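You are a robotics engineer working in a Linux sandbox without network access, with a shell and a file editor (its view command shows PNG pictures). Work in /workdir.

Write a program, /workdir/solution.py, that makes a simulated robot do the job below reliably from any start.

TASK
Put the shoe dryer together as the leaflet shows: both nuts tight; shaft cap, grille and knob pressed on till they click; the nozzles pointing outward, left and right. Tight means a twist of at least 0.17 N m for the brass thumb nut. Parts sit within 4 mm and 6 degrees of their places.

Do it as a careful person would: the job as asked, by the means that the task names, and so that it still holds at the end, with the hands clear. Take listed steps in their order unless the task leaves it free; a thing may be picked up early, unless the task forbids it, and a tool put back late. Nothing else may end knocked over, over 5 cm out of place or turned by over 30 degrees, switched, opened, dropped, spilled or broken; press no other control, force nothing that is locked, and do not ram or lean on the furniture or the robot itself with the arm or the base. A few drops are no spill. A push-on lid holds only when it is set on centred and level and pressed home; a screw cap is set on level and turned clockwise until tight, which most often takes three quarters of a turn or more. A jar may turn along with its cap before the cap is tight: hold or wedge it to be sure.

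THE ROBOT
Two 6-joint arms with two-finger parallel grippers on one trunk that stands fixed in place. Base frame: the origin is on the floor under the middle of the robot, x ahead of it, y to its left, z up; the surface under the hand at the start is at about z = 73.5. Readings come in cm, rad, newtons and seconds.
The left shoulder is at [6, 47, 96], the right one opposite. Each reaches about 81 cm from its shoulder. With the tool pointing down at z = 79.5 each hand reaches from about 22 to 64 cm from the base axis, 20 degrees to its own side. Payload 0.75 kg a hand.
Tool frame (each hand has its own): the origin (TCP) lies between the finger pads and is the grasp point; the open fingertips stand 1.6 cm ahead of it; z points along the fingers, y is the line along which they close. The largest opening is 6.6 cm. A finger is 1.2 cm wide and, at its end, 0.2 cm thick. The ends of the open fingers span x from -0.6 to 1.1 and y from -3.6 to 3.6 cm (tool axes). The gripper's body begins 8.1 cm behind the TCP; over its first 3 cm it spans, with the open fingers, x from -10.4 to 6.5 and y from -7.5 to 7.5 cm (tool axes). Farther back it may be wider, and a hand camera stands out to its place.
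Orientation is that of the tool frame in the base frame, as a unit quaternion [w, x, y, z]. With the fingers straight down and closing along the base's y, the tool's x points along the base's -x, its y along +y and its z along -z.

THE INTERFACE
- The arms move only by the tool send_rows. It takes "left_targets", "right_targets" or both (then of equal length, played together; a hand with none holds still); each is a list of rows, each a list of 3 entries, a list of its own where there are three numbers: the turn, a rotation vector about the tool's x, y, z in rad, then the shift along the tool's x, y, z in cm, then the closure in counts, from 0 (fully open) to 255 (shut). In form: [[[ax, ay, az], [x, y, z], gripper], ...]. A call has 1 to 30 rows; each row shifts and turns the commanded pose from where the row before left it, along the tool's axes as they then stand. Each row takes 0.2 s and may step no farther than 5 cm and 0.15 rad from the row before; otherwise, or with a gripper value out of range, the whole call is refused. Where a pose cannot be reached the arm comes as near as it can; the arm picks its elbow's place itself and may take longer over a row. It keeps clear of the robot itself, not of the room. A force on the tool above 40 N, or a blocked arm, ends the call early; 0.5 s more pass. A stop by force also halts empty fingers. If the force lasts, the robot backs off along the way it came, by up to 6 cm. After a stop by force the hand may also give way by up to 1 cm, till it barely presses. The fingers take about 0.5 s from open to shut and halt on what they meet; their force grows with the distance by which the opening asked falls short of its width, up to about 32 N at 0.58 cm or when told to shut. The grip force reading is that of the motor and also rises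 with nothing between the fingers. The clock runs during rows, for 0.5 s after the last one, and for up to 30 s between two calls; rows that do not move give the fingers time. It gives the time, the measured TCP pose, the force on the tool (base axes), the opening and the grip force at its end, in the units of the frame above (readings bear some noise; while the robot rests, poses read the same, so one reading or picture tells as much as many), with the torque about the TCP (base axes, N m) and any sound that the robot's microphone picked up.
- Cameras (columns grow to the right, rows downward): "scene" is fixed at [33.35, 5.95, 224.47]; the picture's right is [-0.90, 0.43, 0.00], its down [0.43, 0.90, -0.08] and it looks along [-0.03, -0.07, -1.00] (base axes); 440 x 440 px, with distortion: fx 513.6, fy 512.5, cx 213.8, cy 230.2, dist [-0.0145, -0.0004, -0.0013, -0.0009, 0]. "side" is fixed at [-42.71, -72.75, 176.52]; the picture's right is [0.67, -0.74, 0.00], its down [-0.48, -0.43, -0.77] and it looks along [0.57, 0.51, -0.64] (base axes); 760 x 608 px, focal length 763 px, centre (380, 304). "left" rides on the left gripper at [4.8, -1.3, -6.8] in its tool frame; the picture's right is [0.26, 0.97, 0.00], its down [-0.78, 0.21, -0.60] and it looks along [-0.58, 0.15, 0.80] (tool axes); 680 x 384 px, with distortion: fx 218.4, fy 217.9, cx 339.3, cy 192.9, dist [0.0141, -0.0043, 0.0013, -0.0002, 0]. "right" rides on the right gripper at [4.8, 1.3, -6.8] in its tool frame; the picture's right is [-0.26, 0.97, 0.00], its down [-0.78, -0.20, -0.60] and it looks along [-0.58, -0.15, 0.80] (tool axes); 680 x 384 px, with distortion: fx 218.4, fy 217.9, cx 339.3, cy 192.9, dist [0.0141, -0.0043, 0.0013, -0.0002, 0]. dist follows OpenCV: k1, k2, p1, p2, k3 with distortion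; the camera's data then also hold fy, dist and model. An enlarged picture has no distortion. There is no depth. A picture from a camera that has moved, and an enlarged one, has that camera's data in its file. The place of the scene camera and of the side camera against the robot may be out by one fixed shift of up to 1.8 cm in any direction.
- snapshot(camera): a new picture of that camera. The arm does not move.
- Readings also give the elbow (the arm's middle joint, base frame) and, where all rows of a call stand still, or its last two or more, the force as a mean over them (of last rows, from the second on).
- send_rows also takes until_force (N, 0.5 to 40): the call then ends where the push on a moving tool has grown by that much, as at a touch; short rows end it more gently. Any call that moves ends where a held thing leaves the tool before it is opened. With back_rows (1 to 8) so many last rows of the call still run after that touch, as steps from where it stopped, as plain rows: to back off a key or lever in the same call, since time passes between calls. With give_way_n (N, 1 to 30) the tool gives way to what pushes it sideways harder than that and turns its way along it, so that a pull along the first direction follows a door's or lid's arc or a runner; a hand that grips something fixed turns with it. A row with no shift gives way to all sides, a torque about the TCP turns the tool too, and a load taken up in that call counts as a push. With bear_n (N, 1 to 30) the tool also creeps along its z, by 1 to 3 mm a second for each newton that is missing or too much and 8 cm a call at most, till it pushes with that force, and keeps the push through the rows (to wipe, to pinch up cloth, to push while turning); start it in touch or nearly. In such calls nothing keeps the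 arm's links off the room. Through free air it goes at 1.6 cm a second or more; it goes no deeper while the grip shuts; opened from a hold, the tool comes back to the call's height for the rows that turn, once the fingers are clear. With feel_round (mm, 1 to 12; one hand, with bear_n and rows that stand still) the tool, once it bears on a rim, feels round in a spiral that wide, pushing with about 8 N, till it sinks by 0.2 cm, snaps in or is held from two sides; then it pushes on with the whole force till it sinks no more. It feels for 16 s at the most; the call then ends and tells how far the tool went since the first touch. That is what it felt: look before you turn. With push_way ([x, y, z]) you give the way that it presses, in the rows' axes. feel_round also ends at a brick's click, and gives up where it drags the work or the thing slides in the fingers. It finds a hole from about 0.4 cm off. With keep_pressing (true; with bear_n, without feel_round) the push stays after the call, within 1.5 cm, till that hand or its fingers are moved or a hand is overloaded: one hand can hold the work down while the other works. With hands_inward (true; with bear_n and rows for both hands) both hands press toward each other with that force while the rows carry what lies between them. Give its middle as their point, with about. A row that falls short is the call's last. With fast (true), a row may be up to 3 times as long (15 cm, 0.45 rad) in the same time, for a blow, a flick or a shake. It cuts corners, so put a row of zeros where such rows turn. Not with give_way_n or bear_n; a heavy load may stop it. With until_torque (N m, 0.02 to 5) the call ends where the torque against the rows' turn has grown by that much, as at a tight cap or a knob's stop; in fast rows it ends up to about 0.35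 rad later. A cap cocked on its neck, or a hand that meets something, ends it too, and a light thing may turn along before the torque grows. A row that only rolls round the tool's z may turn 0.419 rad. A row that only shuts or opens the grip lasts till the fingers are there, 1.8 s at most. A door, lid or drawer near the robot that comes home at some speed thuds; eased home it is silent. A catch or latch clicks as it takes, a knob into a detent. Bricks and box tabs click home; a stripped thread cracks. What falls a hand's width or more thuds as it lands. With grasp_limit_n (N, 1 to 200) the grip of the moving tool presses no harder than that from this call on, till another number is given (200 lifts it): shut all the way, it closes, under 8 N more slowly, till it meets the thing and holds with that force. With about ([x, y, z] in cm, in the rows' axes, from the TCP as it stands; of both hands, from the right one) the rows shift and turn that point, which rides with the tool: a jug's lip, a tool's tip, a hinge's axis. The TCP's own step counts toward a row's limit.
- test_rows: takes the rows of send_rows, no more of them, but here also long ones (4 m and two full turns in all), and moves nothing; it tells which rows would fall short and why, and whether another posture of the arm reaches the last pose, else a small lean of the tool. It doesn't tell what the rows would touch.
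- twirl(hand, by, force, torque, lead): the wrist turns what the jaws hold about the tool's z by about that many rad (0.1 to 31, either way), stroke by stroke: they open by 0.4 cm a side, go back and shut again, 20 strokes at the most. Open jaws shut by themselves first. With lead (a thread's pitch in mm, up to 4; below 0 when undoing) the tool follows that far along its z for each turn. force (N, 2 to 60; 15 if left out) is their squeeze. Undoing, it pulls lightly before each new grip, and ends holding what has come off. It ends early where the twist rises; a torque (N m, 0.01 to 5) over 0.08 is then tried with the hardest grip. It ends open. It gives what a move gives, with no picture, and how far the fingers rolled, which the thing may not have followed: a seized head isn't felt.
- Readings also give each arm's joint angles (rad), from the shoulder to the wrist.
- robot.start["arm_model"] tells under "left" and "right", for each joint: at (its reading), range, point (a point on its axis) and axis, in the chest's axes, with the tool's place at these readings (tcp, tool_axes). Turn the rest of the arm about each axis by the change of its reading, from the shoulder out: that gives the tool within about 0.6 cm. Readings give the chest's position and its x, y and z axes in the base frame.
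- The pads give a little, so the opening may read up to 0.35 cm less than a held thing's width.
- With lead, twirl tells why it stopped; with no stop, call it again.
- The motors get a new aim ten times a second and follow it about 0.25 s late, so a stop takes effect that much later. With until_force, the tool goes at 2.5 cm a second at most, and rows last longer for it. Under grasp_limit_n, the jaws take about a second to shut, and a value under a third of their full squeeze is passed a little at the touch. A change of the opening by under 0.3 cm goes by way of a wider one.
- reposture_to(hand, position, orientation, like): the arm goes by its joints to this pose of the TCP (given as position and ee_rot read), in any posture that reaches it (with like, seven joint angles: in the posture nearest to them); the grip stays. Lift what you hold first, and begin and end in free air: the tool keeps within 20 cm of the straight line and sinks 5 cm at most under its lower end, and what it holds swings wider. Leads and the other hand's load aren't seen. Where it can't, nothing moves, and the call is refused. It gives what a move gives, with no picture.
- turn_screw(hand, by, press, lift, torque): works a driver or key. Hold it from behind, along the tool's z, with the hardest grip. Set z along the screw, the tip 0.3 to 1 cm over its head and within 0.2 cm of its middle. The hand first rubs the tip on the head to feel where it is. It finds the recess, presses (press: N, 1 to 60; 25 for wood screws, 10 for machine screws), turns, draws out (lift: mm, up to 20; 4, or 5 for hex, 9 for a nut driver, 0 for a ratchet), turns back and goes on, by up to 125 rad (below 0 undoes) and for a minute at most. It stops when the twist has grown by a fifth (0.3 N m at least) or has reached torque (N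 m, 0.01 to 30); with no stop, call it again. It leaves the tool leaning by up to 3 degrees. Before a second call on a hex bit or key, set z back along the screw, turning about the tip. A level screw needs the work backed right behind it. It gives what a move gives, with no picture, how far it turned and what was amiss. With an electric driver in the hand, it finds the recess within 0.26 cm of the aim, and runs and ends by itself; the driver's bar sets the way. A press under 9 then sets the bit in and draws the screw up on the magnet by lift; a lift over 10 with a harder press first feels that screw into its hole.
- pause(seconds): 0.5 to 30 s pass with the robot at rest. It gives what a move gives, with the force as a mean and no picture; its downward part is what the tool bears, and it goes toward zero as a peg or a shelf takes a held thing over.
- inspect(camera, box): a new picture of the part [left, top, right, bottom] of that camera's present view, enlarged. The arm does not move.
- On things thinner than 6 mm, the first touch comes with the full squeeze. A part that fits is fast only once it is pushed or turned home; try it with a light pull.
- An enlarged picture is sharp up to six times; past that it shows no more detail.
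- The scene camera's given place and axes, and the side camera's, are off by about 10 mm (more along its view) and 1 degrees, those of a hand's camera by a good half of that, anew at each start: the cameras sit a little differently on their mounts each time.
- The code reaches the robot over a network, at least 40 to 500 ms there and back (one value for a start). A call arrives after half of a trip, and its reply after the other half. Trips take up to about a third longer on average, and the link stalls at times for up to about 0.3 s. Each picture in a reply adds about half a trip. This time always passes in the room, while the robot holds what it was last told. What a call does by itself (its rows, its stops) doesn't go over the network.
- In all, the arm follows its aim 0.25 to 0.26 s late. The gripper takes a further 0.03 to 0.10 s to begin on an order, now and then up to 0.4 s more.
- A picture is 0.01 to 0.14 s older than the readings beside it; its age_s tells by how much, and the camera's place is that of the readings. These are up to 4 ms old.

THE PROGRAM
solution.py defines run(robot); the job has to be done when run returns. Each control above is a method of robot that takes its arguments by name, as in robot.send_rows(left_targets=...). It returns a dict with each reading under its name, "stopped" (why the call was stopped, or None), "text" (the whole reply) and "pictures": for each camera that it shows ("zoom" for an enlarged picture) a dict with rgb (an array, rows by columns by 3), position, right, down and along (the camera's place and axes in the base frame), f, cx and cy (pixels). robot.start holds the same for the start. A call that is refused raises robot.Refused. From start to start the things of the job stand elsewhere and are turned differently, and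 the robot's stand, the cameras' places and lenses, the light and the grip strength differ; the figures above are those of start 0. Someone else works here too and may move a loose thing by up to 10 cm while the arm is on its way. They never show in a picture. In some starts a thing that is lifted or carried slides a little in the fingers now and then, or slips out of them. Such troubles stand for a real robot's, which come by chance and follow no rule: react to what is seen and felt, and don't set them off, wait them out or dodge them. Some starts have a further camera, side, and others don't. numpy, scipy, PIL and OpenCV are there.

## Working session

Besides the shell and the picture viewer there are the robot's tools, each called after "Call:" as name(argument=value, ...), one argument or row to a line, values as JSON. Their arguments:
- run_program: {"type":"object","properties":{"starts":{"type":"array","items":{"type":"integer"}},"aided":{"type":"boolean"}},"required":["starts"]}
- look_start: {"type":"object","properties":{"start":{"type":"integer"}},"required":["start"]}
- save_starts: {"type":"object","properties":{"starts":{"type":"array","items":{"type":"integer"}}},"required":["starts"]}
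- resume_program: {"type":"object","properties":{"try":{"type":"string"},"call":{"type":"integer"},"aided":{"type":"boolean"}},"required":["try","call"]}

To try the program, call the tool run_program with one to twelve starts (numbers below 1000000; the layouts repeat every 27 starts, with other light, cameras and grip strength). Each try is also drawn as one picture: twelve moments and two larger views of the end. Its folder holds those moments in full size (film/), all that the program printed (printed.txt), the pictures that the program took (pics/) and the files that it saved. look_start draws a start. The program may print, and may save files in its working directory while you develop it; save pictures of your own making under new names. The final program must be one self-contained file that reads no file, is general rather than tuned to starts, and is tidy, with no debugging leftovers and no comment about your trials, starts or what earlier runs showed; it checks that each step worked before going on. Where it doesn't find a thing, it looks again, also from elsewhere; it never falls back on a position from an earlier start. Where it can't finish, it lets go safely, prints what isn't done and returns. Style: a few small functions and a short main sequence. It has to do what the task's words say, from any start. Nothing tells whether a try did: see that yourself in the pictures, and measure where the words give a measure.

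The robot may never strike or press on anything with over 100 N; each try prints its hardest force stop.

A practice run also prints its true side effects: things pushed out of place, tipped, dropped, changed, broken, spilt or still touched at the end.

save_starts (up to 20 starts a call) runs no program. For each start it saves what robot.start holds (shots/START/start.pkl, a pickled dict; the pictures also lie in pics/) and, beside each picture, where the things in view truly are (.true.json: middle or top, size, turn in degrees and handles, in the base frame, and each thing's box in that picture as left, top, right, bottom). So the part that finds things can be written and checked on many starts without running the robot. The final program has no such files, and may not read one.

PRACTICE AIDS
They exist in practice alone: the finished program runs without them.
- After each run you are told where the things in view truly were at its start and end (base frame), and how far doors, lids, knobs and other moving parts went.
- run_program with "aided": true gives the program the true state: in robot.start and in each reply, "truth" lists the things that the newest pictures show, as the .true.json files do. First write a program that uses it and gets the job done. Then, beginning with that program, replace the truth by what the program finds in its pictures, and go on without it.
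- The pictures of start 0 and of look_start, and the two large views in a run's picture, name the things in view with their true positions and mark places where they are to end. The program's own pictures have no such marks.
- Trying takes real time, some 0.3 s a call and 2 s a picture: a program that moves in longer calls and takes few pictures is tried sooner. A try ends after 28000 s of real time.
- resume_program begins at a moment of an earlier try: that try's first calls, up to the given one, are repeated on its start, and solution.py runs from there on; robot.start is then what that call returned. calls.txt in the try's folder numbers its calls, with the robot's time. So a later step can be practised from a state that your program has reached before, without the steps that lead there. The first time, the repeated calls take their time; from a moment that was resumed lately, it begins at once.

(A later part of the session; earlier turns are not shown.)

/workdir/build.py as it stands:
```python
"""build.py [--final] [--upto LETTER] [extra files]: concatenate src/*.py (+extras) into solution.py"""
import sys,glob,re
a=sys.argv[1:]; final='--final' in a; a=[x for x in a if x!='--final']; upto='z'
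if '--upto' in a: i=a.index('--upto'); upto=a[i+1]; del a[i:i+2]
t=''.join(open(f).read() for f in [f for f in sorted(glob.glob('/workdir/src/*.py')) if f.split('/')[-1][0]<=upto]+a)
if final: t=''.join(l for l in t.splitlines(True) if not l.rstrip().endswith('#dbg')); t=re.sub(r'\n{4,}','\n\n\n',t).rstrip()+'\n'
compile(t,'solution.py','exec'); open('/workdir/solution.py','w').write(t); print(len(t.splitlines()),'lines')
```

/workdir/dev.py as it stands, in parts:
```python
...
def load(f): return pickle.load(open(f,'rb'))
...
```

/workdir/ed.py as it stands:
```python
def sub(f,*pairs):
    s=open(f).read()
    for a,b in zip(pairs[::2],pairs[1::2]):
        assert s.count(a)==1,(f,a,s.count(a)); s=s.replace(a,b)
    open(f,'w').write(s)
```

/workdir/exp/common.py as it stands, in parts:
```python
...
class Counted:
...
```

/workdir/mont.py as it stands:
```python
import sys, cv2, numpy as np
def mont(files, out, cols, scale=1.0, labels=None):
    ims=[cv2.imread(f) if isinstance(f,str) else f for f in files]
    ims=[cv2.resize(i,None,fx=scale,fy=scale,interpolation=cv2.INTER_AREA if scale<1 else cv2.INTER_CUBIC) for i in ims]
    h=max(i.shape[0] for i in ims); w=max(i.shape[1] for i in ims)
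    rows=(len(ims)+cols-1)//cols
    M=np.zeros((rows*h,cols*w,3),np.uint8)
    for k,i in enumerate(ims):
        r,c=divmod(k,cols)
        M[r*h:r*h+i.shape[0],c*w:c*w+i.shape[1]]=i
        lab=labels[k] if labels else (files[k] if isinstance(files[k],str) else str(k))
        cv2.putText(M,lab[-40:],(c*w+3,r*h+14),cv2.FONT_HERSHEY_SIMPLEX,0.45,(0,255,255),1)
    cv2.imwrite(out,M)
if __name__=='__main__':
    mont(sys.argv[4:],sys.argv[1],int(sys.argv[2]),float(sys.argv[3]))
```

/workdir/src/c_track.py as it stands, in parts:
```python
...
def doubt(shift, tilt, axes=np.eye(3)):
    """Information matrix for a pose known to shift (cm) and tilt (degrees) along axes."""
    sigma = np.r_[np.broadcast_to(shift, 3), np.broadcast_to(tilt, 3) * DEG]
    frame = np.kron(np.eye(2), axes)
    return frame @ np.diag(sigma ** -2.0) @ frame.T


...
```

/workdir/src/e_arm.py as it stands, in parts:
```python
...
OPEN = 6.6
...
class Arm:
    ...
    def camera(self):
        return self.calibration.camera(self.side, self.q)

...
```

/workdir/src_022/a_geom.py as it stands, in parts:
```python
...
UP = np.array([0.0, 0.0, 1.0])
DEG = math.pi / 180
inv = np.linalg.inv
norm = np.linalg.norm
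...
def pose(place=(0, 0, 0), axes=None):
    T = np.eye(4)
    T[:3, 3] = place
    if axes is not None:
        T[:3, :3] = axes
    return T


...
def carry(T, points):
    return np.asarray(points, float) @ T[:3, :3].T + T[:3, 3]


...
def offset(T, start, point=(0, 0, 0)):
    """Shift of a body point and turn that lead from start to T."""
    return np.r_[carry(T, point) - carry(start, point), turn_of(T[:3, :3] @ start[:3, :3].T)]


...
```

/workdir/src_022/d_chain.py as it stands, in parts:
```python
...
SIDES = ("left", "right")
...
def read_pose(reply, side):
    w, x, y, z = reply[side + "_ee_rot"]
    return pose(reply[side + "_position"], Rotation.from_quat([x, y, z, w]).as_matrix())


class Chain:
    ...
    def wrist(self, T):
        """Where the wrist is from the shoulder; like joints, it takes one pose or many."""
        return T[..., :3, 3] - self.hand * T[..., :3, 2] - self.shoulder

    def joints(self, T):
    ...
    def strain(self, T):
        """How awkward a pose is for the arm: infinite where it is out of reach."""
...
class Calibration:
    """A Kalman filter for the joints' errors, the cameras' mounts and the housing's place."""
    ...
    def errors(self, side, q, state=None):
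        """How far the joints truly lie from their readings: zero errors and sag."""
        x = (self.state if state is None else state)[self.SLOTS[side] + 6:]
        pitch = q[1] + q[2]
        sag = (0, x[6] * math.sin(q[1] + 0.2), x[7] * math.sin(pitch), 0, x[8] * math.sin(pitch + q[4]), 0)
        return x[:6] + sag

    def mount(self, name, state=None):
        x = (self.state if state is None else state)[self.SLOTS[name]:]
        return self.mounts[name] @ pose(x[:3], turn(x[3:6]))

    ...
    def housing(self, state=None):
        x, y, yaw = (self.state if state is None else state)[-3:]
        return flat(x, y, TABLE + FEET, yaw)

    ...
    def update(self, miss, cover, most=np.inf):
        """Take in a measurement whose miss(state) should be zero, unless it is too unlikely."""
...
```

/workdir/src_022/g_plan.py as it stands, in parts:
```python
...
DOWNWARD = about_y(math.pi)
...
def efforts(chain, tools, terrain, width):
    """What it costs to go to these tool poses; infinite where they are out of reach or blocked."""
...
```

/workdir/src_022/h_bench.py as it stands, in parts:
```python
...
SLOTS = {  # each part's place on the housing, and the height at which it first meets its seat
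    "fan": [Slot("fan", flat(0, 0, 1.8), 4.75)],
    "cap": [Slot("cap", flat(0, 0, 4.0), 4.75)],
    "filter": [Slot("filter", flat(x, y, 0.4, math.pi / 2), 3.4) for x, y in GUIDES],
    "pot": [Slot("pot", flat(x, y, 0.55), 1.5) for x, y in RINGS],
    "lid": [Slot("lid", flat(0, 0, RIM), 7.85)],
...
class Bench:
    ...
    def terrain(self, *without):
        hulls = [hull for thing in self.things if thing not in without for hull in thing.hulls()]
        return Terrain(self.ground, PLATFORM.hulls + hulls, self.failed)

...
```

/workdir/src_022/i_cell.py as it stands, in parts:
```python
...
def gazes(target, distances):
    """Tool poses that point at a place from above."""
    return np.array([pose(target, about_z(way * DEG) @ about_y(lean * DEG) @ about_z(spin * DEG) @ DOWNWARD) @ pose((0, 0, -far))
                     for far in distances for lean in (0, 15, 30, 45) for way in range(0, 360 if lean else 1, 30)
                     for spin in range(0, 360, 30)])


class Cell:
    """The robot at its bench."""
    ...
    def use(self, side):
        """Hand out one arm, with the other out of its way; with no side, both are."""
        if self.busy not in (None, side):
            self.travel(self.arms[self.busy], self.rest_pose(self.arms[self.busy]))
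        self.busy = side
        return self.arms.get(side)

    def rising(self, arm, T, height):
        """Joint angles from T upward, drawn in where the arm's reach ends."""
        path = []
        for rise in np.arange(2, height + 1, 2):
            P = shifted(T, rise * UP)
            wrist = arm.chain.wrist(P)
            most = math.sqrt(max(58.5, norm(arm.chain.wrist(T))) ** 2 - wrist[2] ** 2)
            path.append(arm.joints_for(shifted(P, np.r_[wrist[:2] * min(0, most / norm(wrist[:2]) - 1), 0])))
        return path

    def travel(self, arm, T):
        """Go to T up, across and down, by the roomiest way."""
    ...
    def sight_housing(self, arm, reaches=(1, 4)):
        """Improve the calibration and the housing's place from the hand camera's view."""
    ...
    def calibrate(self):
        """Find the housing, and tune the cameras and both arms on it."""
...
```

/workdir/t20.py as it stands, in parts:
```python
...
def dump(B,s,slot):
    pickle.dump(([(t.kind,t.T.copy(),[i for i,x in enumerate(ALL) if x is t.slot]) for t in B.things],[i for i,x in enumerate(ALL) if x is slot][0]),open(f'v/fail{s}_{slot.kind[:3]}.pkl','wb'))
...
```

```bash
cd /workdir
cat > exp/e10.py <<'E'
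@logged
def run(robot):
    robot=Counted(robot); cell=Cell(robot); cal=cell.calibration; data=[]
    for k in (0,15): cal.cover[k+6:k+12,k+6:k+12]=np.diag(np.array([1.5,1.5,2,4,4,4.5])*DEG)**2; cal.cover[k:k+3,k:k+3]=np.eye(3)*.7**2
    def see(name,q,view,fit):
        def miss(x): return offset(cal.camera(name,q,x)@inv(view.camera)@fit.T,cal.housing(x),fit.middle)
        data.append(('housing',name,q,view.camera,fit.T,fit.cover,fit.middle,fit.score,fit.count))
        cal.update(miss,4*fit.cover+inv(doubt(.04,.12)))
    cal.see_housing=see; sf=cal.see_fingers
    def see2(side,view,fit): data.append(('fingers',side,None,view.camera,fit.T,fit.cover,fit.middle,fit.score,fit.count)); sf(side,view,fit)
    cal.see_fingers=see2
    try:
        cell.calibrate()
        for side in SIDES:
            arm=cell.use(side); tools=np.concatenate([gazes(carry(cell.bench.housing.T,(0,0,4)),(d,))@pose((d/5,0,0)) for d in (16,24,34,44)])
            cost=efforts(arm.chain,tools+pose(-6*UP)-np.eye(4),cell.bench.terrain(),OPEN)+arm.chain.strain(tools)
            ok=(cost<7)&(tools[:,2,3]>93)&(abs(tools[:,1,3])<45)&(tools[:,0,3]>24); tools=tools[ok]; Q=arm.chain.joints(tools)*(3,3,2,1,1.5,.3); done=[arm.q*(3,3,2,1,1.5,.3)]
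            for k in range(11):
                b=np.min([norm(Q-d,axis=1) for d in done],0).argmax(); done.append(Q[b])
                cell.travel(arm,tools[b]); cell.sight_housing(arm,[4])
    finally:
        pickle.dump(dict(data=data,start=robot.start,truth=[t for v in TRUTH.values() for t in v if 'housing' in t['name']]),open('cal.pkl','wb'))
E
python build.py exp/common.py exp/e10.py
```

```text
2283 lines
```

Call:
run_program(
  starts=[31,46,27,53],
  aided=true,
)

```text
start 31: the program ran to its end; ended at 97 s after 37 calls; force stops 0; side effects: none; picture: runs/027_start31/film.png
truly, at the start (base frame, cm): dryer housing middle [39.2, -9.2, 77.5], turned 177.0 degrees; yellow fan wheel middle [20.2, 11.9, 74.6], turned -35.0 degrees; blue filter middle [31.8, 35.6, 76.5], turned -11.0 degrees; green charcoal pot middle [29.5, 19.9, 75.6], turned 97.0 degrees; blue filter middle [31.0, 31.3, 76.5], turned -11.0 degrees; green charcoal pot middle [25.8, 3.9, 75.6], turned -8.0 degrees; dryer lid middle [48.0, 17.5, 74.8], turned 82.0 degrees; long air tube middle [52.6, -31.3, 80.6], turned 72.0 degrees; orange nozzle middle [36.6, -22.4, 77.1], turned -26.0 degrees; long air tube middle [58.7, -25.6, 80.6], turned 166.0 degrees; orange nozzle middle [36.4, -31.1, 77.1], turned 34.0 degrees; short air tube middle [68.0, -45.9, 77.6], turned 96.0 degrees; orange nozzle middle [55.3, -40.7, 77.1], turned 159.0 degrees; short air tube middle [27.8, -32.6, 77.6], turned -144.0 degrees; orange nozzle middle [37.4, -42.7, 77.1], turned 124.0 degrees; red shaft cap middle [34.8, 11.6, 74.2], turned -166.0 degrees
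truly, at the end (base frame, cm): dryer housing middle [39.2, -9.2, 77.5], turned 177.0 degrees; yellow fan wheel middle [20.2, 11.9, 74.6], turned -35.0 degrees; blue filter middle [31.8, 35.6, 76.5], turned -11.0 degrees; green charcoal pot middle [29.5, 19.9, 75.6], turned 97.0 degrees; blue filter middle [31.0, 31.3, 76.5], turned -11.0 degrees; green charcoal pot middle [25.8, 3.9, 75.6], turned -8.0 degrees; dryer lid middle [48.0, 17.5, 74.8], turned 82.0 degrees; long air tube middle [52.6, -31.3, 80.6], turned 72.0 degrees; orange nozzle middle [36.6, -22.4, 77.1], turned -26.0 degrees; long air tube middle [58.7, -25.6, 80.6], turned 166.0 degrees; orange nozzle middle [36.4, -31.1, 77.1], turned 34.0 degrees; short air tube middle [68.0, -45.9, 77.6], turned 96.0 degrees; orange nozzle middle [55.3, -40.7, 77.1], turned 159.0 degrees; short air tube middle [27.8, -32.6, 77.6], turned -144.0 degrees; orange nozzle middle [37.4, -42.7, 77.1], turned 124.0 degrees; red shaft cap middle [34.8, 11.6, 74.2], turned -166.0 degrees

start 46: the program ran to its end; ended at 102 s after 37 calls; force stops 0; side effects: none; picture: runs/027_start46/film.png
truly, at the start (base frame, cm): dryer housing middle [39.0, 6.5, 77.5], turned -90.0 degrees; yellow fan wheel middle [22.0, 19.4, 74.6], turned 95.0 degrees; blue filter middle [23.8, 40.2, 76.5], turned 3.0 degrees; green charcoal pot middle [22.0, 50.1, 75.6], turned 126.0 degrees; blue filter middle [24.0, 35.8, 76.5], turned 3.0 degrees; green charcoal pot middle [54.5, 6.5, 75.6], turned -73.0 degrees; dryer lid middle [42.3, 38.9, 74.8], turned -71.0 degrees; long air tube middle [50.2, -23.3, 80.6], turned 29.0 degrees; orange nozzle middle [53.0, -17.9, 75.0], turned -11.0 degrees; long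 air tube middle [21.3, -23.0, 80.6], turned 34.0 degrees; orange nozzle middle [37.3, -18.6, 77.9], turned 176.0 degrees; short air tube middle [28.6, -30.4, 77.6], turned -152.0 degrees; orange nozzle middle [36.8, -25.6, 77.9], turned 176.0 degrees; short air tube middle [56.2, -10.5, 77.6], turned -103.0 degrees; orange nozzle middle [46.2, -39.9, 77.1], turned -20.0 degrees; brass thumb nut middle [51.1, 15.6, 74.2], turned -116.0 degrees
truly, at the end (base frame, cm): dryer housing middle [39.0, 6.5, 77.5], turned -90.0 degrees; yellow fan wheel middle [22.0, 19.4, 74.6], turned 95.0 degrees; blue filter middle [23.8, 40.2, 76.5], turned 3.0 degrees; green charcoal pot middle [22.0, 50.1, 75.6], turned 126.0 degrees; blue filter middle [24.0, 35.8, 76.5], turned 3.0 degrees; green charcoal pot middle [54.5, 6.5, 75.6], turned -73.0 degrees; dryer lid middle [42.3, 38.9, 74.8], turned -71.0 degrees; long air tube middle [50.2, -23.3, 80.6], turned 29.0 degrees; orange nozzle middle [53.0, -17.9, 75.0], turned -11.0 degrees; long air tube middle [21.3, -23.0, 80.6], turned 34.0 degrees; orange nozzle middle [37.3, -18.6, 77.9], turned 176.0 degrees; short air tube middle [28.6, -30.4, 77.6], turned -152.0 degrees; orange nozzle middle [36.8, -25.6, 77.9], turned 176.0 degrees; short air tube middle [56.2, -10.5, 77.6], turned -103.0 degrees; orange nozzle middle [46.2, -39.9, 77.1], turned -20.0 degrees; red shaft cap middle [20.3, -5.8, 74.2], turned 94.0 degrees

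start 27: the program ran to its end; ended at 89 s after 35 calls; force stops 0; side effects: none; picture: runs/027_start27/film.png
truly, at the start (base frame, cm): dryer housing middle [41.8, -4.6, 77.5], turned -83.0 degrees; yellow fan wheel middle [27.2, -5.1, 74.6], turned -95.0 degrees; blue filter middle [26.5, 39.0, 76.5], turned -4.0 degrees; green charcoal pot middle [34.5, 23.5, 75.6], turned -85.0 degrees; blue filter middle [26.1, 34.6, 76.5], turned -4.0 degrees; green charcoal pot middle [26.1, 21.5, 75.6], turned 157.0 degrees; dryer lid middle [48.9, 26.8, 74.8], turned -86.0 degrees; long air tube middle [60.8, -31.9, 80.6], turned 93.0 degrees; orange nozzle middle [42.1, -23.0, 77.9], turned -180.0 degrees; long air tube middle [54.6, -23.8, 80.6], turned -57.0 degrees; orange nozzle middle [34.3, -24.9, 77.1], turned -85.0 degrees; short air tube middle [26.4, -28.9, 77.6], turned -129.0 degrees; orange nozzle middle [32.4, -44.1, 77.1], turned 130.0 degrees; short air tube middle [61.6, -14.4, 77.6], turned 8.0 degrees; orange nozzle middle [59.3, -48.8, 77.1], turned 171.0 degrees; red shaft cap middle [31.1, 18.8, 74.2], turned 100.0 degrees
truly, at the end (base frame, cm): dryer housing middle [41.8, -4.6, 77.5], turned -83.0 degrees; yellow fan wheel middle [27.2, -5.1, 74.6], turned -95.0 degrees; blue filter middle [26.5, 39.0, 76.5], turned -4.0 degrees; green charcoal pot middle [34.5, 23.5, 75.6], turned -85.0 degrees; blue filter middle [26.1, 34.6, 76.5], turned -4.0 degrees; green charcoal pot middle [26.1, 21.5, 75.6], turned 157.0 degrees; dryer lid middle [48.9, 26.8, 74.8], turned -86.0 degrees; long air tube middle [60.8, -31.9, 80.6], turned 93.0 degrees; orange nozzle middle [42.1, -23.0, 77.9], turned -180.0 degrees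; long air tube middle [54.6, -23.8, 80.6], turned -57.0 degrees; orange nozzle middle [34.3, -24.9, 77.1], turned -85.0 degrees; short air tube middle [26.4, -28.9, 77.6], turned -129.0 degrees; orange nozzle middle [32.4, -44.1, 77.1], turned 130.0 degrees; short air tube middle [61.6, -14.4, 77.6], turned 8.0 degrees; orange nozzle middle [59.3, -48.8, 77.1], turned 171.0 degrees; red shaft cap middle [31.1, 18.8, 74.2], turned 100.0 degrees

start 53: the program ran to its end; ended at 131 s after 46 calls; force stops 0; side effects: none; picture: runs/027_start53/film.png
truly, at the start (base frame, cm): dryer housing middle [50.2, -4.3, 77.5], turned -174.0 degrees; yellow fan wheel middle [50.4, 10.8, 74.6], turned 176.0 degrees; blue filter middle [37.0, 30.7, 76.5], turned 26.0 degrees; green charcoal pot middle [58.3, 11.4, 75.6], turned 1.0 degrees; blue filter middle [38.9, 26.8, 76.5], turned 26.0 degrees; green charcoal pot middle [29.9, 27.3, 75.6], turned 74.0 degrees; dryer lid middle [57.7, 34.6, 74.8], turned -104.0 degrees; long air tube middle [46.1, -47.2, 80.6], turned -128.0 degrees; orange nozzle middle [35.5, -19.9, 77.1], turned 164.0 degrees; long air tube middle [59.8, -43.6, 80.6], turned -12.0 degrees; orange nozzle middle [55.4, -26.9, 77.1], turned 76.0 degrees; short air tube middle [30.9, -3.6, 77.6], turned -131.0 degrees; orange nozzle middle [47.1, -32.0, 77.9], turned 180.0 degrees; short air tube middle [66.6, -18.9, 77.6], turned -179.0 degrees; orange nozzle middle [37.7, -48.7, 75.0], turned -109.0 degrees; red shaft cap middle [38.6, 11.2, 74.2], turned -134.0 degrees
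truly, at the end (base frame, cm): dryer housing middle [50.2, -4.3, 77.5], turned -174.0 degrees; yellow fan wheel middle [50.4, 10.8, 74.6], turned 176.0 degrees; blue filter middle [37.0, 30.7, 76.5], turned 26.0 degrees; green charcoal pot middle [58.3, 11.4, 75.6], turned 1.0 degrees; blue filter middle [38.9, 26.8, 76.5], turned 26.0 degrees; green charcoal pot middle [29.9, 27.3, 75.6], turned 74.0 degrees; dryer lid middle [57.7, 34.6, 74.8], turned -104.0 degrees; long air tube middle [46.1, -47.2, 80.6], turned -128.0 degrees; orange nozzle middle [35.5, -19.9, 77.1], turned 164.0 degrees; long air tube middle [59.8, -43.6, 80.6], turned -12.0 degrees; orange nozzle middle [55.4, -26.9, 77.1], turned 76.0 degrees; short air tube middle [30.9, -3.6, 77.6], turned -131.0 degrees; orange nozzle middle [47.1, -32.0, 77.9], turned 180.0 degrees; short air tube middle [66.6, -18.9, 77.6], turned -179.0 degrees; orange nozzle middle [37.7, -48.7, 75.0], turned -109.0 degrees; red shaft cap middle [38.6, 11.2, 74.2], turned -134.0 degrees
```

```bash
cd /workdir; tail -22 runs/027_start46/log.txt; tail -8 runs/027_start53/log.txt
```

```text
  travel left [ 46.69  34.4  111.92] risk 1.0 28
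  housing 0.5 941 [ 0.19 -0.4  -0.24] [-1.27  0.66  0.46]
     [o006] c35
  travel left [ 32.08  25.31 105.91] risk 0.5 13
  housing 0.56 931 [-0.17  0.3   0.07] [ 0.68  0.43 -0.12]
     [o007] c37
Traceback (most recent call last):
  File "solution.py", line 2255, in run
    try: f(robot)
         ~^^^^^^^
  File "solution.py", line 2281, in run
    cell.travel(arm,tools[b]); cell.sight_housing(arm,[4])
    ~~~~~~~~~~~^^^^^^^^^^^^^^
  File "solution.py", line 1612, in travel
    ups, downs = ([[q] + self.rising(arm, P, h) for h in (0, 4, 8, 12, 18, 24)]
    ^^^^^^^^^^
  File "solution.py", line 1612, in <genexpr>
    ups, downs = ([[q] + self.rising(arm, P, h) for h in (0, 4, 8, 12, 18, 24)]
                         ~~~~~~~~~~~^^^^^^^^^^^
  File "solution.py", line 1593, in rising
    most = math.sqrt(max(58.5, norm(arm.chain.wrist(T))) ** 2 - wrist[2] ** 2)
ValueError: math domain error
    ups, downs = ([[q] + self.rising(arm, P, h) for h in (0, 4, 8, 12, 18, 24)]
    ^^^^^^^^^^
  File "solution.py", line 1612, in <genexpr>
    ups, downs = ([[q] + self.rising(arm, P, h) for h in (0, 4, 8, 12, 18, 24)]
                         ~~~~~~~~~~~^^^^^^^^^^^
  File "solution.py", line 1593, in rising
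    most = math.sqrt(max(58.5, norm(arm.chain.wrist(T))) ** 2 - wrist[2] ** 2)
ValueError: math domain error
```

```bash
cd /workdir && python - <<'E'
from ed import sub
sub('src/i_cell.py','''            wrist = arm.chain.wrist(P)
            most''','''            wrist = arm.chain.wrist(P)
            if wrist[2] > 48:
                break
            most''')
E
python build.py exp/common.py exp/e10.py
```

```text
2285 lines
```

Call:
run_program(
  starts=[31,46,27,53],
  aided=true,
)

```text
start 31: the program ran to its end; ended at 286 s after 83 calls; force stops 0; side effects: none; picture: runs/028_start31/film.png
truly, at the start (base frame, cm): dryer housing middle [39.2, -9.2, 77.5], turned 177.0 degrees; yellow fan wheel middle [20.2, 11.9, 74.6], turned -35.0 degrees; blue filter middle [31.8, 35.6, 76.5], turned -11.0 degrees; green charcoal pot middle [29.5, 19.9, 75.6], turned 97.0 degrees; blue filter middle [31.0, 31.3, 76.5], turned -11.0 degrees; green charcoal pot middle [25.8, 3.9, 75.6], turned -8.0 degrees; dryer lid middle [48.0, 17.5, 74.8], turned 82.0 degrees; long air tube middle [52.6, -31.3, 80.6], turned 72.0 degrees; orange nozzle middle [36.6, -22.4, 77.1], turned -26.0 degrees; long air tube middle [58.7, -25.6, 80.6], turned 166.0 degrees; orange nozzle middle [36.4, -31.1, 77.1], turned 34.0 degrees; short air tube middle [68.0, -45.9, 77.6], turned 96.0 degrees; orange nozzle middle [55.3, -40.7, 77.1], turned 159.0 degrees; short air tube middle [27.8, -32.6, 77.6], turned -144.0 degrees; orange nozzle middle [37.4, -42.7, 77.1], turned 124.0 degrees; red shaft cap middle [34.8, 11.6, 74.2], turned -166.0 degrees
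truly, at the end (base frame, cm): dryer housing middle [39.2, -9.2, 77.5], turned 177.0 degrees; yellow fan wheel middle [20.2, 11.9, 74.6], turned -35.0 degrees; blue filter middle [31.8, 35.6, 76.5], turned -11.0 degrees; green charcoal pot middle [29.5, 19.9, 75.6], turned 97.0 degrees; blue filter middle [31.0, 31.3, 76.5], turned -11.0 degrees; green charcoal pot middle [25.8, 3.9, 75.6], turned -8.0 degrees; dryer lid middle [48.0, 17.5, 74.8], turned 82.0 degrees; long air tube middle [52.6, -31.3, 80.6], turned 72.0 degrees; orange nozzle middle [36.6, -22.4, 77.1], turned -26.0 degrees; long air tube middle [58.7, -25.6, 80.6], turned 166.0 degrees; orange nozzle middle [36.4, -31.1, 77.1], turned 34.0 degrees; short air tube middle [68.0, -45.9, 77.6], turned 96.0 degrees; orange nozzle middle [55.3, -40.7, 77.1], turned 159.0 degrees; short air tube middle [27.8, -32.6, 77.6], turned -144.0 degrees; orange nozzle middle [37.4, -42.7, 77.1], turned 124.0 degrees; red shaft cap middle [34.8, 11.6, 74.2], turned -166.0 degrees

start 46: the program ran to its end; ended at 319 s after 88 calls; force stops 0; side effects: none; picture: runs/028_start46/film.png
truly, at the start (base frame, cm): dryer housing middle [39.0, 6.5, 77.5], turned -90.0 degrees; yellow fan wheel middle [22.0, 19.4, 74.6], turned 95.0 degrees; blue filter middle [23.8, 40.2, 76.5], turned 3.0 degrees; green charcoal pot middle [22.0, 50.1, 75.6], turned 126.0 degrees; blue filter middle [24.0, 35.8, 76.5], turned 3.0 degrees; green charcoal pot middle [54.5, 6.5, 75.6], turned -73.0 degrees; dryer lid middle [42.3, 38.9, 74.8], turned -71.0 degrees; long air tube middle [50.2, -23.3, 80.6], turned 29.0 degrees; orange nozzle middle [53.0, -17.9, 75.0], turned -11.0 degrees; long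 air tube middle [21.3, -23.0, 80.6], turned 34.0 degrees; orange nozzle middle [37.3, -18.6, 77.9], turned 176.0 degrees; short air tube middle [28.6, -30.4, 77.6], turned -152.0 degrees; orange nozzle middle [36.8, -25.6, 77.9], turned 176.0 degrees; short air tube middle [56.2, -10.5, 77.6], turned -103.0 degrees; orange nozzle middle [46.2, -39.9, 77.1], turned -20.0 degrees; brass thumb nut middle [51.1, 15.6, 74.2], turned -116.0 degrees
truly, at the end (base frame, cm): dryer housing middle [39.0, 6.5, 77.5], turned -90.0 degrees; yellow fan wheel middle [22.0, 19.4, 74.6], turned 95.0 degrees; blue filter middle [23.8, 40.2, 76.5], turned 3.0 degrees; green charcoal pot middle [22.0, 50.1, 75.6], turned 126.0 degrees; blue filter middle [24.0, 35.8, 76.5], turned 3.0 degrees; green charcoal pot middle [54.5, 6.5, 75.6], turned -73.0 degrees; dryer lid middle [42.3, 38.9, 74.8], turned -71.0 degrees; long air tube middle [50.2, -23.3, 80.6], turned 29.0 degrees; orange nozzle middle [53.0, -17.9, 75.0], turned -11.0 degrees; long air tube middle [21.3, -23.0, 80.6], turned 34.0 degrees; orange nozzle middle [37.3, -18.6, 77.9], turned 176.0 degrees; short air tube middle [28.6, -30.4, 77.6], turned -152.0 degrees; orange nozzle middle [36.8, -25.6, 77.9], turned 176.0 degrees; short air tube middle [56.2, -10.5, 77.6], turned -103.0 degrees; orange nozzle middle [46.2, -39.9, 77.1], turned -20.0 degrees; brass thumb nut middle [51.1, 15.6, 74.2], turned -116.0 degrees

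start 27: the program ran to its end; ended at 309 s after 87 calls; force stops 0; side effects: none; picture: runs/028_start27/film.png
truly, at the start (base frame, cm): dryer housing middle [41.8, -4.6, 77.5], turned -83.0 degrees; yellow fan wheel middle [27.2, -5.1, 74.6], turned -95.0 degrees; blue filter middle [26.5, 39.0, 76.5], turned -4.0 degrees; green charcoal pot middle [34.5, 23.5, 75.6], turned -85.0 degrees; blue filter middle [26.1, 34.6, 76.5], turned -4.0 degrees; green charcoal pot middle [26.1, 21.5, 75.6], turned 157.0 degrees; dryer lid middle [48.9, 26.8, 74.8], turned -86.0 degrees; long air tube middle [60.8, -31.9, 80.6], turned 93.0 degrees; orange nozzle middle [42.1, -23.0, 77.9], turned -180.0 degrees; long air tube middle [54.6, -23.8, 80.6], turned -57.0 degrees; orange nozzle middle [34.3, -24.9, 77.1], turned -85.0 degrees; short air tube middle [26.4, -28.9, 77.6], turned -129.0 degrees; orange nozzle middle [32.4, -44.1, 77.1], turned 130.0 degrees; short air tube middle [61.6, -14.4, 77.6], turned 8.0 degrees; orange nozzle middle [59.3, -48.8, 77.1], turned 171.0 degrees; red shaft cap middle [31.1, 18.8, 74.2], turned 100.0 degrees
truly, at the end (base frame, cm): dryer housing middle [41.8, -4.6, 77.5], turned -83.0 degrees; yellow fan wheel middle [27.2, -5.1, 74.6], turned -95.0 degrees; blue filter middle [26.5, 39.0, 76.5], turned -4.0 degrees; green charcoal pot middle [34.5, 23.5, 75.6], turned -85.0 degrees; blue filter middle [26.1, 34.6, 76.5], turned -4.0 degrees; green charcoal pot middle [26.1, 21.5, 75.6], turned 157.0 degrees; dryer lid middle [48.9, 26.8, 74.8], turned -86.0 degrees; long air tube middle [60.8, -31.9, 80.6], turned 93.0 degrees; orange nozzle middle [42.1, -23.0, 77.9], turned -180.0 degrees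; long air tube middle [54.6, -23.8, 80.6], turned -57.0 degrees; orange nozzle middle [34.3, -24.9, 77.1], turned -85.0 degrees; short air tube middle [26.4, -28.9, 77.6], turned -129.0 degrees; orange nozzle middle [32.4, -44.1, 77.1], turned 130.0 degrees; short air tube middle [61.6, -14.4, 77.6], turned 8.0 degrees; orange nozzle middle [59.3, -48.8, 77.1], turned 171.0 degrees; red shaft cap middle [31.1, 18.8, 74.2], turned 100.0 degrees

start 53: the program ran to its end; ended at 322 s after 90 calls; force stops 0; side effects: none; picture: runs/028_start53/film.png
truly, at the start (base frame, cm): dryer housing middle [50.2, -4.3, 77.5], turned -174.0 degrees; yellow fan wheel middle [50.4, 10.8, 74.6], turned 176.0 degrees; blue filter middle [37.0, 30.7, 76.5], turned 26.0 degrees; green charcoal pot middle [58.3, 11.4, 75.6], turned 1.0 degrees; blue filter middle [38.9, 26.8, 76.5], turned 26.0 degrees; green charcoal pot middle [29.9, 27.3, 75.6], turned 74.0 degrees; dryer lid middle [57.7, 34.6, 74.8], turned -104.0 degrees; long air tube middle [46.1, -47.2, 80.6], turned -128.0 degrees; orange nozzle middle [35.5, -19.9, 77.1], turned 164.0 degrees; long air tube middle [59.8, -43.6, 80.6], turned -12.0 degrees; orange nozzle middle [55.4, -26.9, 77.1], turned 76.0 degrees; short air tube middle [30.9, -3.6, 77.6], turned -131.0 degrees; orange nozzle middle [47.1, -32.0, 77.9], turned 180.0 degrees; short air tube middle [66.6, -18.9, 77.6], turned -179.0 degrees; orange nozzle middle [37.7, -48.7, 75.0], turned -109.0 degrees; red shaft cap middle [38.6, 11.2, 74.2], turned -134.0 degrees
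truly, at the end (base frame, cm): dryer housing middle [50.2, -4.3, 77.5], turned -174.0 degrees; yellow fan wheel middle [50.4, 10.8, 74.6], turned 176.0 degrees; blue filter middle [37.0, 30.7, 76.5], turned 26.0 degrees; green charcoal pot middle [58.3, 11.4, 75.6], turned 1.0 degrees; blue filter middle [38.9, 26.8, 76.5], turned 26.0 degrees; green charcoal pot middle [29.9, 27.3, 75.6], turned 74.0 degrees; dryer lid middle [57.7, 34.6, 74.8], turned -104.0 degrees; long air tube middle [46.1, -47.2, 80.6], turned -128.0 degrees; orange nozzle middle [35.5, -19.9, 77.1], turned 164.0 degrees; long air tube middle [59.8, -43.6, 80.6], turned -12.0 degrees; orange nozzle middle [55.4, -26.9, 77.1], turned 76.0 degrees; short air tube middle [30.9, -3.6, 77.6], turned -131.0 degrees; orange nozzle middle [47.1, -32.0, 77.9], turned 180.0 degrees; short air tube middle [66.6, -18.9, 77.6], turned -179.0 degrees; orange nozzle middle [37.7, -48.7, 75.0], turned -109.0 degrees; red shaft cap middle [38.6, 11.2, 74.2], turned -134.0 degrees
```

```bash
cd /workdir; cat > t34.py <<'E'
from dev import *
from scipy.optimize import least_squares
def fitrun(s,model,show=True):
    d=load(f'runs/028_start{s}/cal.pkl'); cal=Calibration(d['start']); t=d['truth'][0]; H0=np.r_[t['centre'][:2],t['yaw']*DEG]
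    data=[r for r in d['data'] if r[1]!='scene' and (r[0]=='fingers' or r[7]>.42)]
    def tool(side,q,x):
        k=cal.SLOTS[side]; ch=cal.chains[side]; T=ch.tool(q+cal.errors(side,q,x))
        if model=='C':  # position error scaled at every pose
            T0=ch.tool(q); T[:3,3]=T0[:3,3]+x[30+(side=='right')]*(T-T0)[:3,3]
        return T
    def res(x,raw=False):
        out=[]
        for kind,side,q,cam,T,cover,mid,sc,n in data:
            if kind=='fingers': m=offset(cal.mount(side,x)@inv(cam)@T,np.eye(4),mid); C=4*cover+inv(doubt(.02,.15))
            else: m=offset(tool(side,q,x)@cal.mount(side,x)@inv(cam)@T,cal.housing(x),mid); C=4*cover+inv(doubt(.04,.12))
            out.append(m if raw else np.linalg.solve(np.linalg.cholesky(C),m))
        if raw: return np.array(out)
        arm=np.r_[[1]*3,np.array([.7]*3+[4,4,4,6,6,6,.7,.7,.7])*DEG]
        return np.r_[np.concatenate(out),x[:30]/np.r_[arm,arm],(x[30:32]-1)/2,x[32:42],(x[42:]-H0)/(.04,.04,.3*DEG)]
    x=np.zeros(45); x[42:]=H0; x[30:32]=1
    r=least_squares(res,x,loss='soft_l1',f_scale=2,max_nfev=12); x=r.x; R=res(x,True)[[r_[0]=='housing' for r_ in data]]
    print(s,model,len(R),'cost',round(r.cost),'rms',R[:,:3].std(0),R[:,3:].std(0)/DEG,x[30:32] if model=='C' else '')
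    for side in SIDES:
        k=cal.SLOTS[side]; ch=cal.chains[side]; q0=ch.joints(read_pose(d['start'],side))
        e=offset(tool(side,q0,x),ch.tool(q0)); q1=ch.joints(pose((42,math.copysign(20,ch.shoulder[1]),80),DOWNWARD)); e1=offset(tool(side,q1,x),ch.tool(q1))
        print('    mount',x[k:k+3],x[k+3:k+6]/DEG,'j',x[k+6:k+12]/DEG,'sag',x[k+12:k+15]/DEG,'start',e[:3],e[3:]/DEG,'low',e1[:3])
if __name__=='__main__':
    for s in (31,46,27,53):
        for m in 'BC': fitrun(s,m)
E
time python t34.py; grep "housing" runs/028_start46/log.txt
```

```text
31 B 24 cost 449 rms [0.2  0.27 0.35] [1.21 0.68 0.62] 
    mount [0. 0. 0.] [-0.72  0.04  1.55] j [-2.13  0.49 -0.25  4.83 -1.8   1.65] sag [ 0.32 -0.08 -0.44] start [ 0.15 -0.81 -0.44] [ 1.48 -4.77 -3.83] low [ 0.31 -0.72 -0.38]
    mount [ 0. -0.  0.] [-0.    2.52 -1.78] j [-0.57  0.24 -0.07  1.06  0.53 -2.73] sag [ 0.4  -0.12  0.09] start [-0.05 -0.03 -0.12] [0.58 1.15 2.1 ] low [-0.08 -0.25 -0.34]
31 C 24 cost 451 rms [0.19 0.28 0.35] [1.21 0.69 0.62] [1. 1.]
    mount [0. 0. 0.] [-0.72  0.04  1.55] j [-2.13  0.49 -0.25  4.82 -1.79  1.65] sag [ 0.32 -0.08 -0.44] start [ 0.15 -0.81 -0.44] [ 1.48 -4.77 -3.83] low [ 0.31 -0.72 -0.38]
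    mount [ 0. -0.  0.] [-0.    2.52 -1.77] j [-0.57  0.24 -0.07  1.06  0.53 -2.72] sag [ 0.41 -0.12  0.09] start [-0.05 -0.03 -0.12] [0.58 1.14 2.1 ] low [-0.08 -0.25 -0.34]
46 B 26 cost 2085 rms [0.62 0.89 0.81] [1.61 2.68 3.18] 
    mount [0. 0. 0.] [-0.62 -0.91  0.44] j [-0.93  0.25 -0.53  2.43 -1.31  0.9 ] sag [ 0.07 -0.47 -0.25] start [ 0.79 -0.47  0.35] [ 0.48 -3.11 -2.19] low [ 0.74 -0.66  0.17]
    mount [-0. -0. -0.] [-0.13 -0.96 -0.78] j [-0.25 -0.51  0.32  0.11  1.33 -0.39] sag [-0.17  0.35 -0.06] start [-0.33 -0.7   0.15] [-1.04  0.94  0.14] low [-0.45 -0.54  0.25]
46 C 26 cost 2085 rms [0.62 0.89 0.81] [1.61 2.68 3.18] [1. 1.]
    mount [0. 0. 0.] [-0.62 -0.91  0.44] j [-0.93  0.25 -0.53  2.43 -1.31  0.9 ] sag [ 0.07 -0.47 -0.25] start [ 0.79 -0.47  0.35] [ 0.48 -3.11 -2.19] low [ 0.74 -0.66  0.17]
    mount [-0. -0. -0.] [-0.13 -0.96 -0.78] j [-0.25 -0.51  0.32  0.11  1.33 -0.39] sag [-0.17  0.35 -0.06] start [-0.33 -0.7   0.15] [-1.04  0.94  0.14] low [-0.45 -0.54  0.25]
27 B 23 cost 746 rms [0.48 0.43 0.48] [1.03 0.86 0.4 ] 
    mount [-0. -0. -0.] [ 0.4  -1.    0.97] j [-0.77  0.09  0.11  3.1   0.62  1.18] sag [-0.14  0.1   0.16] start [ 0.25  0.44 -0.09] [ 2.2  -2.23 -1.3 ] low [-0.1   0.41 -0.06]
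    mount [ 0. -0. -0.] [ 0.88  0.55 -0.37] j [ 0.1  -1.09  0.24 -1.39  1.09 -0.75] sag [-0.56  0.28  0.31] start [-0.34 -0.7   0.72] [-1.3  -0.5   1.08] low [-0.03 -0.42  0.97]
27 C 23 cost 746 rms [0.48 0.43 0.48] [1.03 0.86 0.4 ] [1. 1.]
    mount [-0. -0. -0.] [ 0.4  -1.    0.97] j [-0.77  0.09  0.11  3.1   0.62  1.18] sag [-0.14  0.1   0.16] start [ 0.25  0.44 -0.09] [ 2.2  -2.23 -1.3 ] low [-0.1   0.41 -0.06]
    mount [ 0. -0. -0.] [ 0.88  0.55 -0.37] j [ 0.1  -1.09  0.24 -1.39  1.09 -0.75] sag [-0.56  0.28  0.31] start [-0.34 -0.7   0.72] [-1.3  -0.5   1.08] low [-0.03 -0.42  0.97]
53 B 26 cost 804 rms [0.37 0.6  0.24] [1.15 0.83 1.2 ] 
    mount [-0. -0. -0.] [ 0.75  0.64 -0.39] j [ 0.1   0.01 -0.13 -1.72 -0.92 -0.73] sag [-0.01 -0.16 -0.1 ] start [-0.2  -0.63  0.16] [-1.95  0.77  0.81] low [ 0.16 -0.61  0.12]
    mount [-0.  0. -0.] [-0.41  0.01  0.48] j [-0.26 -0.06  0.02  1.29 -0.77  0.39] sag [-0.1  -0.01  0.06] start [0.21 0.31 0.06] [ 1.4  -0.63 -0.66] low [0.15 0.3  0.1 ]
53 C 26 cost 804 rms [0.37 0.6  0.24] [1.15 0.83 1.2 ] [1. 1.]
    mount [-0. -0. -0.] [ 0.75  0.64 -0.39] j [ 0.1   0.01 -0.13 -1.72 -0.92 -0.73] sag [-0.01 -0.16 -0.1 ] start [-0.2  -0.63  0.16] [-1.95  0.77  0.81] low [ 0.16 -0.61  0.12]
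    mount [-0.  0. -0.] [-0.41  0.01  0.48] j [-0.26 -0.06  0.02  1.29 -0.77  0.39] sag [-0.1  -0.01  0.06] start [0.21 0.31 0.06] [ 1.4  -0.63 -0.66] low [0.15 0.3  0.1 ]
  found housing 0.6 [37.44  8.25 73.7 ] 1.0
  housing 0.6 924 [ 1.84 -0.65  0.52] [ 1.16 -1.58 -1.48]
  housing 0.63 904 [ 0.02  0.1  -0.29] [ 0.41 -0.1   0.33]
  housing 0.58 877 [-0.85  1.22  0.41] [0.78 4.64 9.5 ]
  housing 0.63 906 [-0.02 -0.44 -0.22] [-0.98  1.54  0.11]
  housing 0.46 830 [-0.36 -1.26  0.28] [-2.41  1.62 -1.61]
  housing 0.53 871 [-0.48  0.02 -0.07] [ 0.23  0.64 -0.54]
  housing 0.49 888 [0.38 0.32 0.2 ] [-0.14  1.14 -0.42]
  housing 0.55 931 [-0.18  0.31  0.03] [0.68 0.11 0.06]
  housing 0.54 906 [-0.17 -1.09  0.2 ] [-0.38  0.97  0.82]
  housing 0.44 898 [ 0.22  0.12 -0.02] [ 1.17 -1.58  0.93]
  housing 0.63 1015 [0.03 0.09 0.09] [ 0.4   0.12 -0.08]
  housing 0.56 879 [-0.06 -0.04 -0.16] [-0.05  0.41 -0.17]
  housing 0.56 882 [ 0.1   0.02 -0.08] [ 0.02 -0.02 -0.31]
  housing 0.5 908 [-0.11  0.09  0.18] [-1.05  0.33 -0.48]
  housing 0.49 896 [-0.02 -0.23  0.18] [-0.24 -0.01  0.43]
  housing 0.55 866 [-0.23 -0.12 -0.45] [ 0.07  0.76 -0.26]
  housing 0.49 817 [-0.12 -0.12 -0.24] [-0.51  0.3   0.01]
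  housing 0.53 856 [-0.07  0.33 -0.24] [-0.07 -0.25 -0.61]
  housing 0.48 885 [ 0.49  0.33 -0.42] [ 0.6  -0.38  0.1 ]
  housing 0.53 879 [-0.12 -0.2   0.21] [-0.45 -0.33 -0.15]
  housing 0.56 936 [ 0.08 -0.08  0.14] [-0.27 -0.71 -0.26]
  housing 0.67 1019 [-0.04  0.08  0.2 ] [-0.08  0.35 -0.07]
  housing 0.47 897 [ 0.25  0.09 -0.65] [ 0.73 -0.6   0.1 ]
  housing 0.55 945 [0.08 0.01 0.07] [-0.05 -0.21 -0.32]
  housing 0.54 926 [-0.07 -0.13  0.21] [-0.39 -0.35  0.22]
  housing 0.51 884 [0.31 0.08 0.01] [ 0.09 -0.09 -0.19]
real	0m46.678s
user	0m51.232s
sys	0m0.170s
```

```bash
cd /workdir && python - <<'E'
from ed import sub
sub('t34.py',"""    r=least_squares(res,x,loss='soft_l1',f_scale=2,max_nfev=12); x=r.x; R""","""    for it in range(5):
        r=res(x); J=np.array([res(x+d)-r for d in np.eye(45)*1e-5]).T/1e-5; w=1/np.sqrt(1+(r/2)**2)**.5 if it>1 else np.ones(len(r))
        x=x-np.linalg.lstsq(J*w[:,None],r*w,rcond=None)[0]
    r=res(x); R""","round(r.cost)","round((4*(np.sqrt(1+(r/2)**2)-1)).sum())")
E
time python t34.py
```

```text
31 B 24 cost 65 rms [0.09 0.19 0.25] [0.96 0.37 0.23] 
    mount [ 0.34  0.28 -0.06] [-0.43  0.12  0.15] j [-1.96  0.34 -0.08  4.76 -1.93  2.61] sag [ 0.25 -0.07 -0.24] start [ 0.26 -0.72 -0.35] [ 1.35 -4.77 -4.63] low [ 0.37 -0.62 -0.3 ]
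    mount [ 0.34 -0.36  0.54] [-0.23  0.4   0.5 ] j [-0.76 -0.24  0.05  1.19  0.55 -7.53] sag [0.06 0.12 0.03] start [-0.19 -0.22  0.07] [0.87 1.04 6.71] low [-0.02 -0.35  0.1 ]
31 C 24 cost 63 rms [0.09 0.18 0.24] [0.96 0.34 0.24] [0.87 0.86]
    mount [ 0.34  0.28 -0.06] [-0.43  0.12  0.15] j [-2.13  0.59 -0.33  4.92 -1.97  2.47] sag [ 0.2  -0.05 -0.16] start [ 0.2  -0.75 -0.36] [ 1.37 -4.96 -4.67] low [ 0.35 -0.67 -0.32]
    mount [ 0.34 -0.36  0.54] [-0.22  0.4   0.49] j [-0.85 -0.31  0.09  1.22  0.57 -7.55] sag [0.08 0.15 0.03] start [-0.18 -0.24  0.07] [0.89 1.08 6.64] low [-0.01 -0.35  0.1 ]
46 B 26 cost 148 rms [0.11 0.21 0.23] [0.53 0.71 0.38] 
    mount [0.1  0.75 0.24] [-0.93 -0.05 -0.01] j [-2.71  0.53  0.97  4.2  -3.86  7.41] sag [ 0.46 -1.46 -0.09] start [ 0.87 -1.48 -0.16] [  0.9   -5.39 -10.85] low [ 0.36 -1.63 -0.52]
    mount [-0.77 -0.12 -0.35] [-0.34 -0.3  -0.08] j [-1.08  0.12 -0.69  0.42  2.18 -0.93] sag [-0.02  0.45  0.02] start [ 0.16 -0.96  0.05] [-1.35  1.61 -0.15] low [-0.03 -0.92  0.06]
46 C 26 cost 146 rms [0.11 0.2  0.23] [0.51 0.71 0.38] [0.91 1.05]
    mount [0.1  0.75 0.25] [-0.94 -0.04 -0.02] j [-2.81  0.68  0.77  4.28 -3.98  7.37] sag [ 0.44 -1.41 -0.06] start [ 0.84 -1.45 -0.17] [  0.88  -5.53 -10.94] low [ 0.37 -1.59 -0.51]
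    mount [-0.77 -0.12 -0.35] [-0.34 -0.29 -0.08] j [-1.07  0.18 -0.71  0.42  2.14 -0.9 ] sag [-0.06  0.42  0.03] start [ 0.19 -0.98  0.05] [-1.31  1.58 -0.18] low [-0.01 -0.94  0.06]
27 B 23 cost 71 rms [0.11 0.1  0.18] [0.64 0.51 0.23] 
    mount [-0.6  -0.13 -0.17] [-0.08  0.69 -0.35] j [-0.61  0.21  0.1   2.79  0.89  3.52] sag [-0.24  0.09  0.01] start [ 0.24  0.51 -0.13] [ 2.35 -1.74 -3.53] low [-0.15  0.5  -0.09]
    mount [ 0.04  0.11 -1.88] [-0.43  0.23 -0.12] j [ 0.35  0.77 -0.39 -1.44  1.63 -0.76] sag [-0.33 -0.59 -0.12] start [ 0.04 -0.26  0.05] [-1.88  0.34  1.36] low [-0.03 -0.19 -0.06]
27 C 23 cost 70 rms [0.11 0.1  0.18] [0.64 0.54 0.23] [1.06 1.28]
    mount [-0.6  -0.13 -0.17] [-0.09  0.69 -0.35] j [-0.59  0.25  0.12  2.74  0.89  3.55] sag [-0.25  0.02  0.01] start [ 0.26  0.53 -0.14] [ 2.31 -1.71 -3.55] low [-0.14  0.52 -0.1 ]
    mount [ 0.03  0.11 -1.89] [-0.44  0.25 -0.12] j [ 0.3   0.75 -0.24 -1.33  1.51 -0.84] sag [-0.36 -0.67 -0.12] start [ 0.06 -0.32  0.05] [-1.74  0.33  1.37] low [-0.04 -0.26 -0.08]
53 B 26 cost 70 rms [0.13 0.29 0.2 ] [0.57 0.38 0.29] 
    mount [-0.27 -0.77 -0.52] [-0.15  0.07  0.43] j [ 0.38 -0.99  0.46 -1.87 -1.48 -4.21] sag [ 0.43  0.22 -0.06] start [-0.09 -0.4   0.26] [-2.2   0.78  4.6 ] low [ 0.11 -0.34  0.29]
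    mount [-0.16  0.46 -0.45] [-0.01  0.29  0.21] j [-0.56 -0.64  0.53  1.55 -1.33  0.39] sag [ 0.16  0.26 -0.03] start [ 0.06  0.17 -0.01] [ 1.7  -0.87 -0.96] low [0.11 0.06 0.11]
53 C 26 cost 70 rms [0.13 0.29 0.2 ] [0.56 0.38 0.29] [1.08 1.04]
    mount [-0.27 -0.77 -0.52] [-0.15  0.08  0.43] j [ 0.37 -0.96  0.4  -1.84 -1.47 -4.23] sag [ 0.44  0.26 -0.05] start [-0.09 -0.43  0.26] [-2.15  0.77  4.61] low [ 0.13 -0.37  0.29]
    mount [-0.16  0.46 -0.45] [-0.01  0.29  0.21] j [-0.56 -0.63  0.51  1.53 -1.31  0.39] sag [ 0.17  0.27 -0.03] start [ 0.07  0.18 -0.01] [ 1.69 -0.87 -0.96] low [0.12 0.06 0.11]
real	0m36.423s
user	0m36.386s
sys	0m0.149s
```

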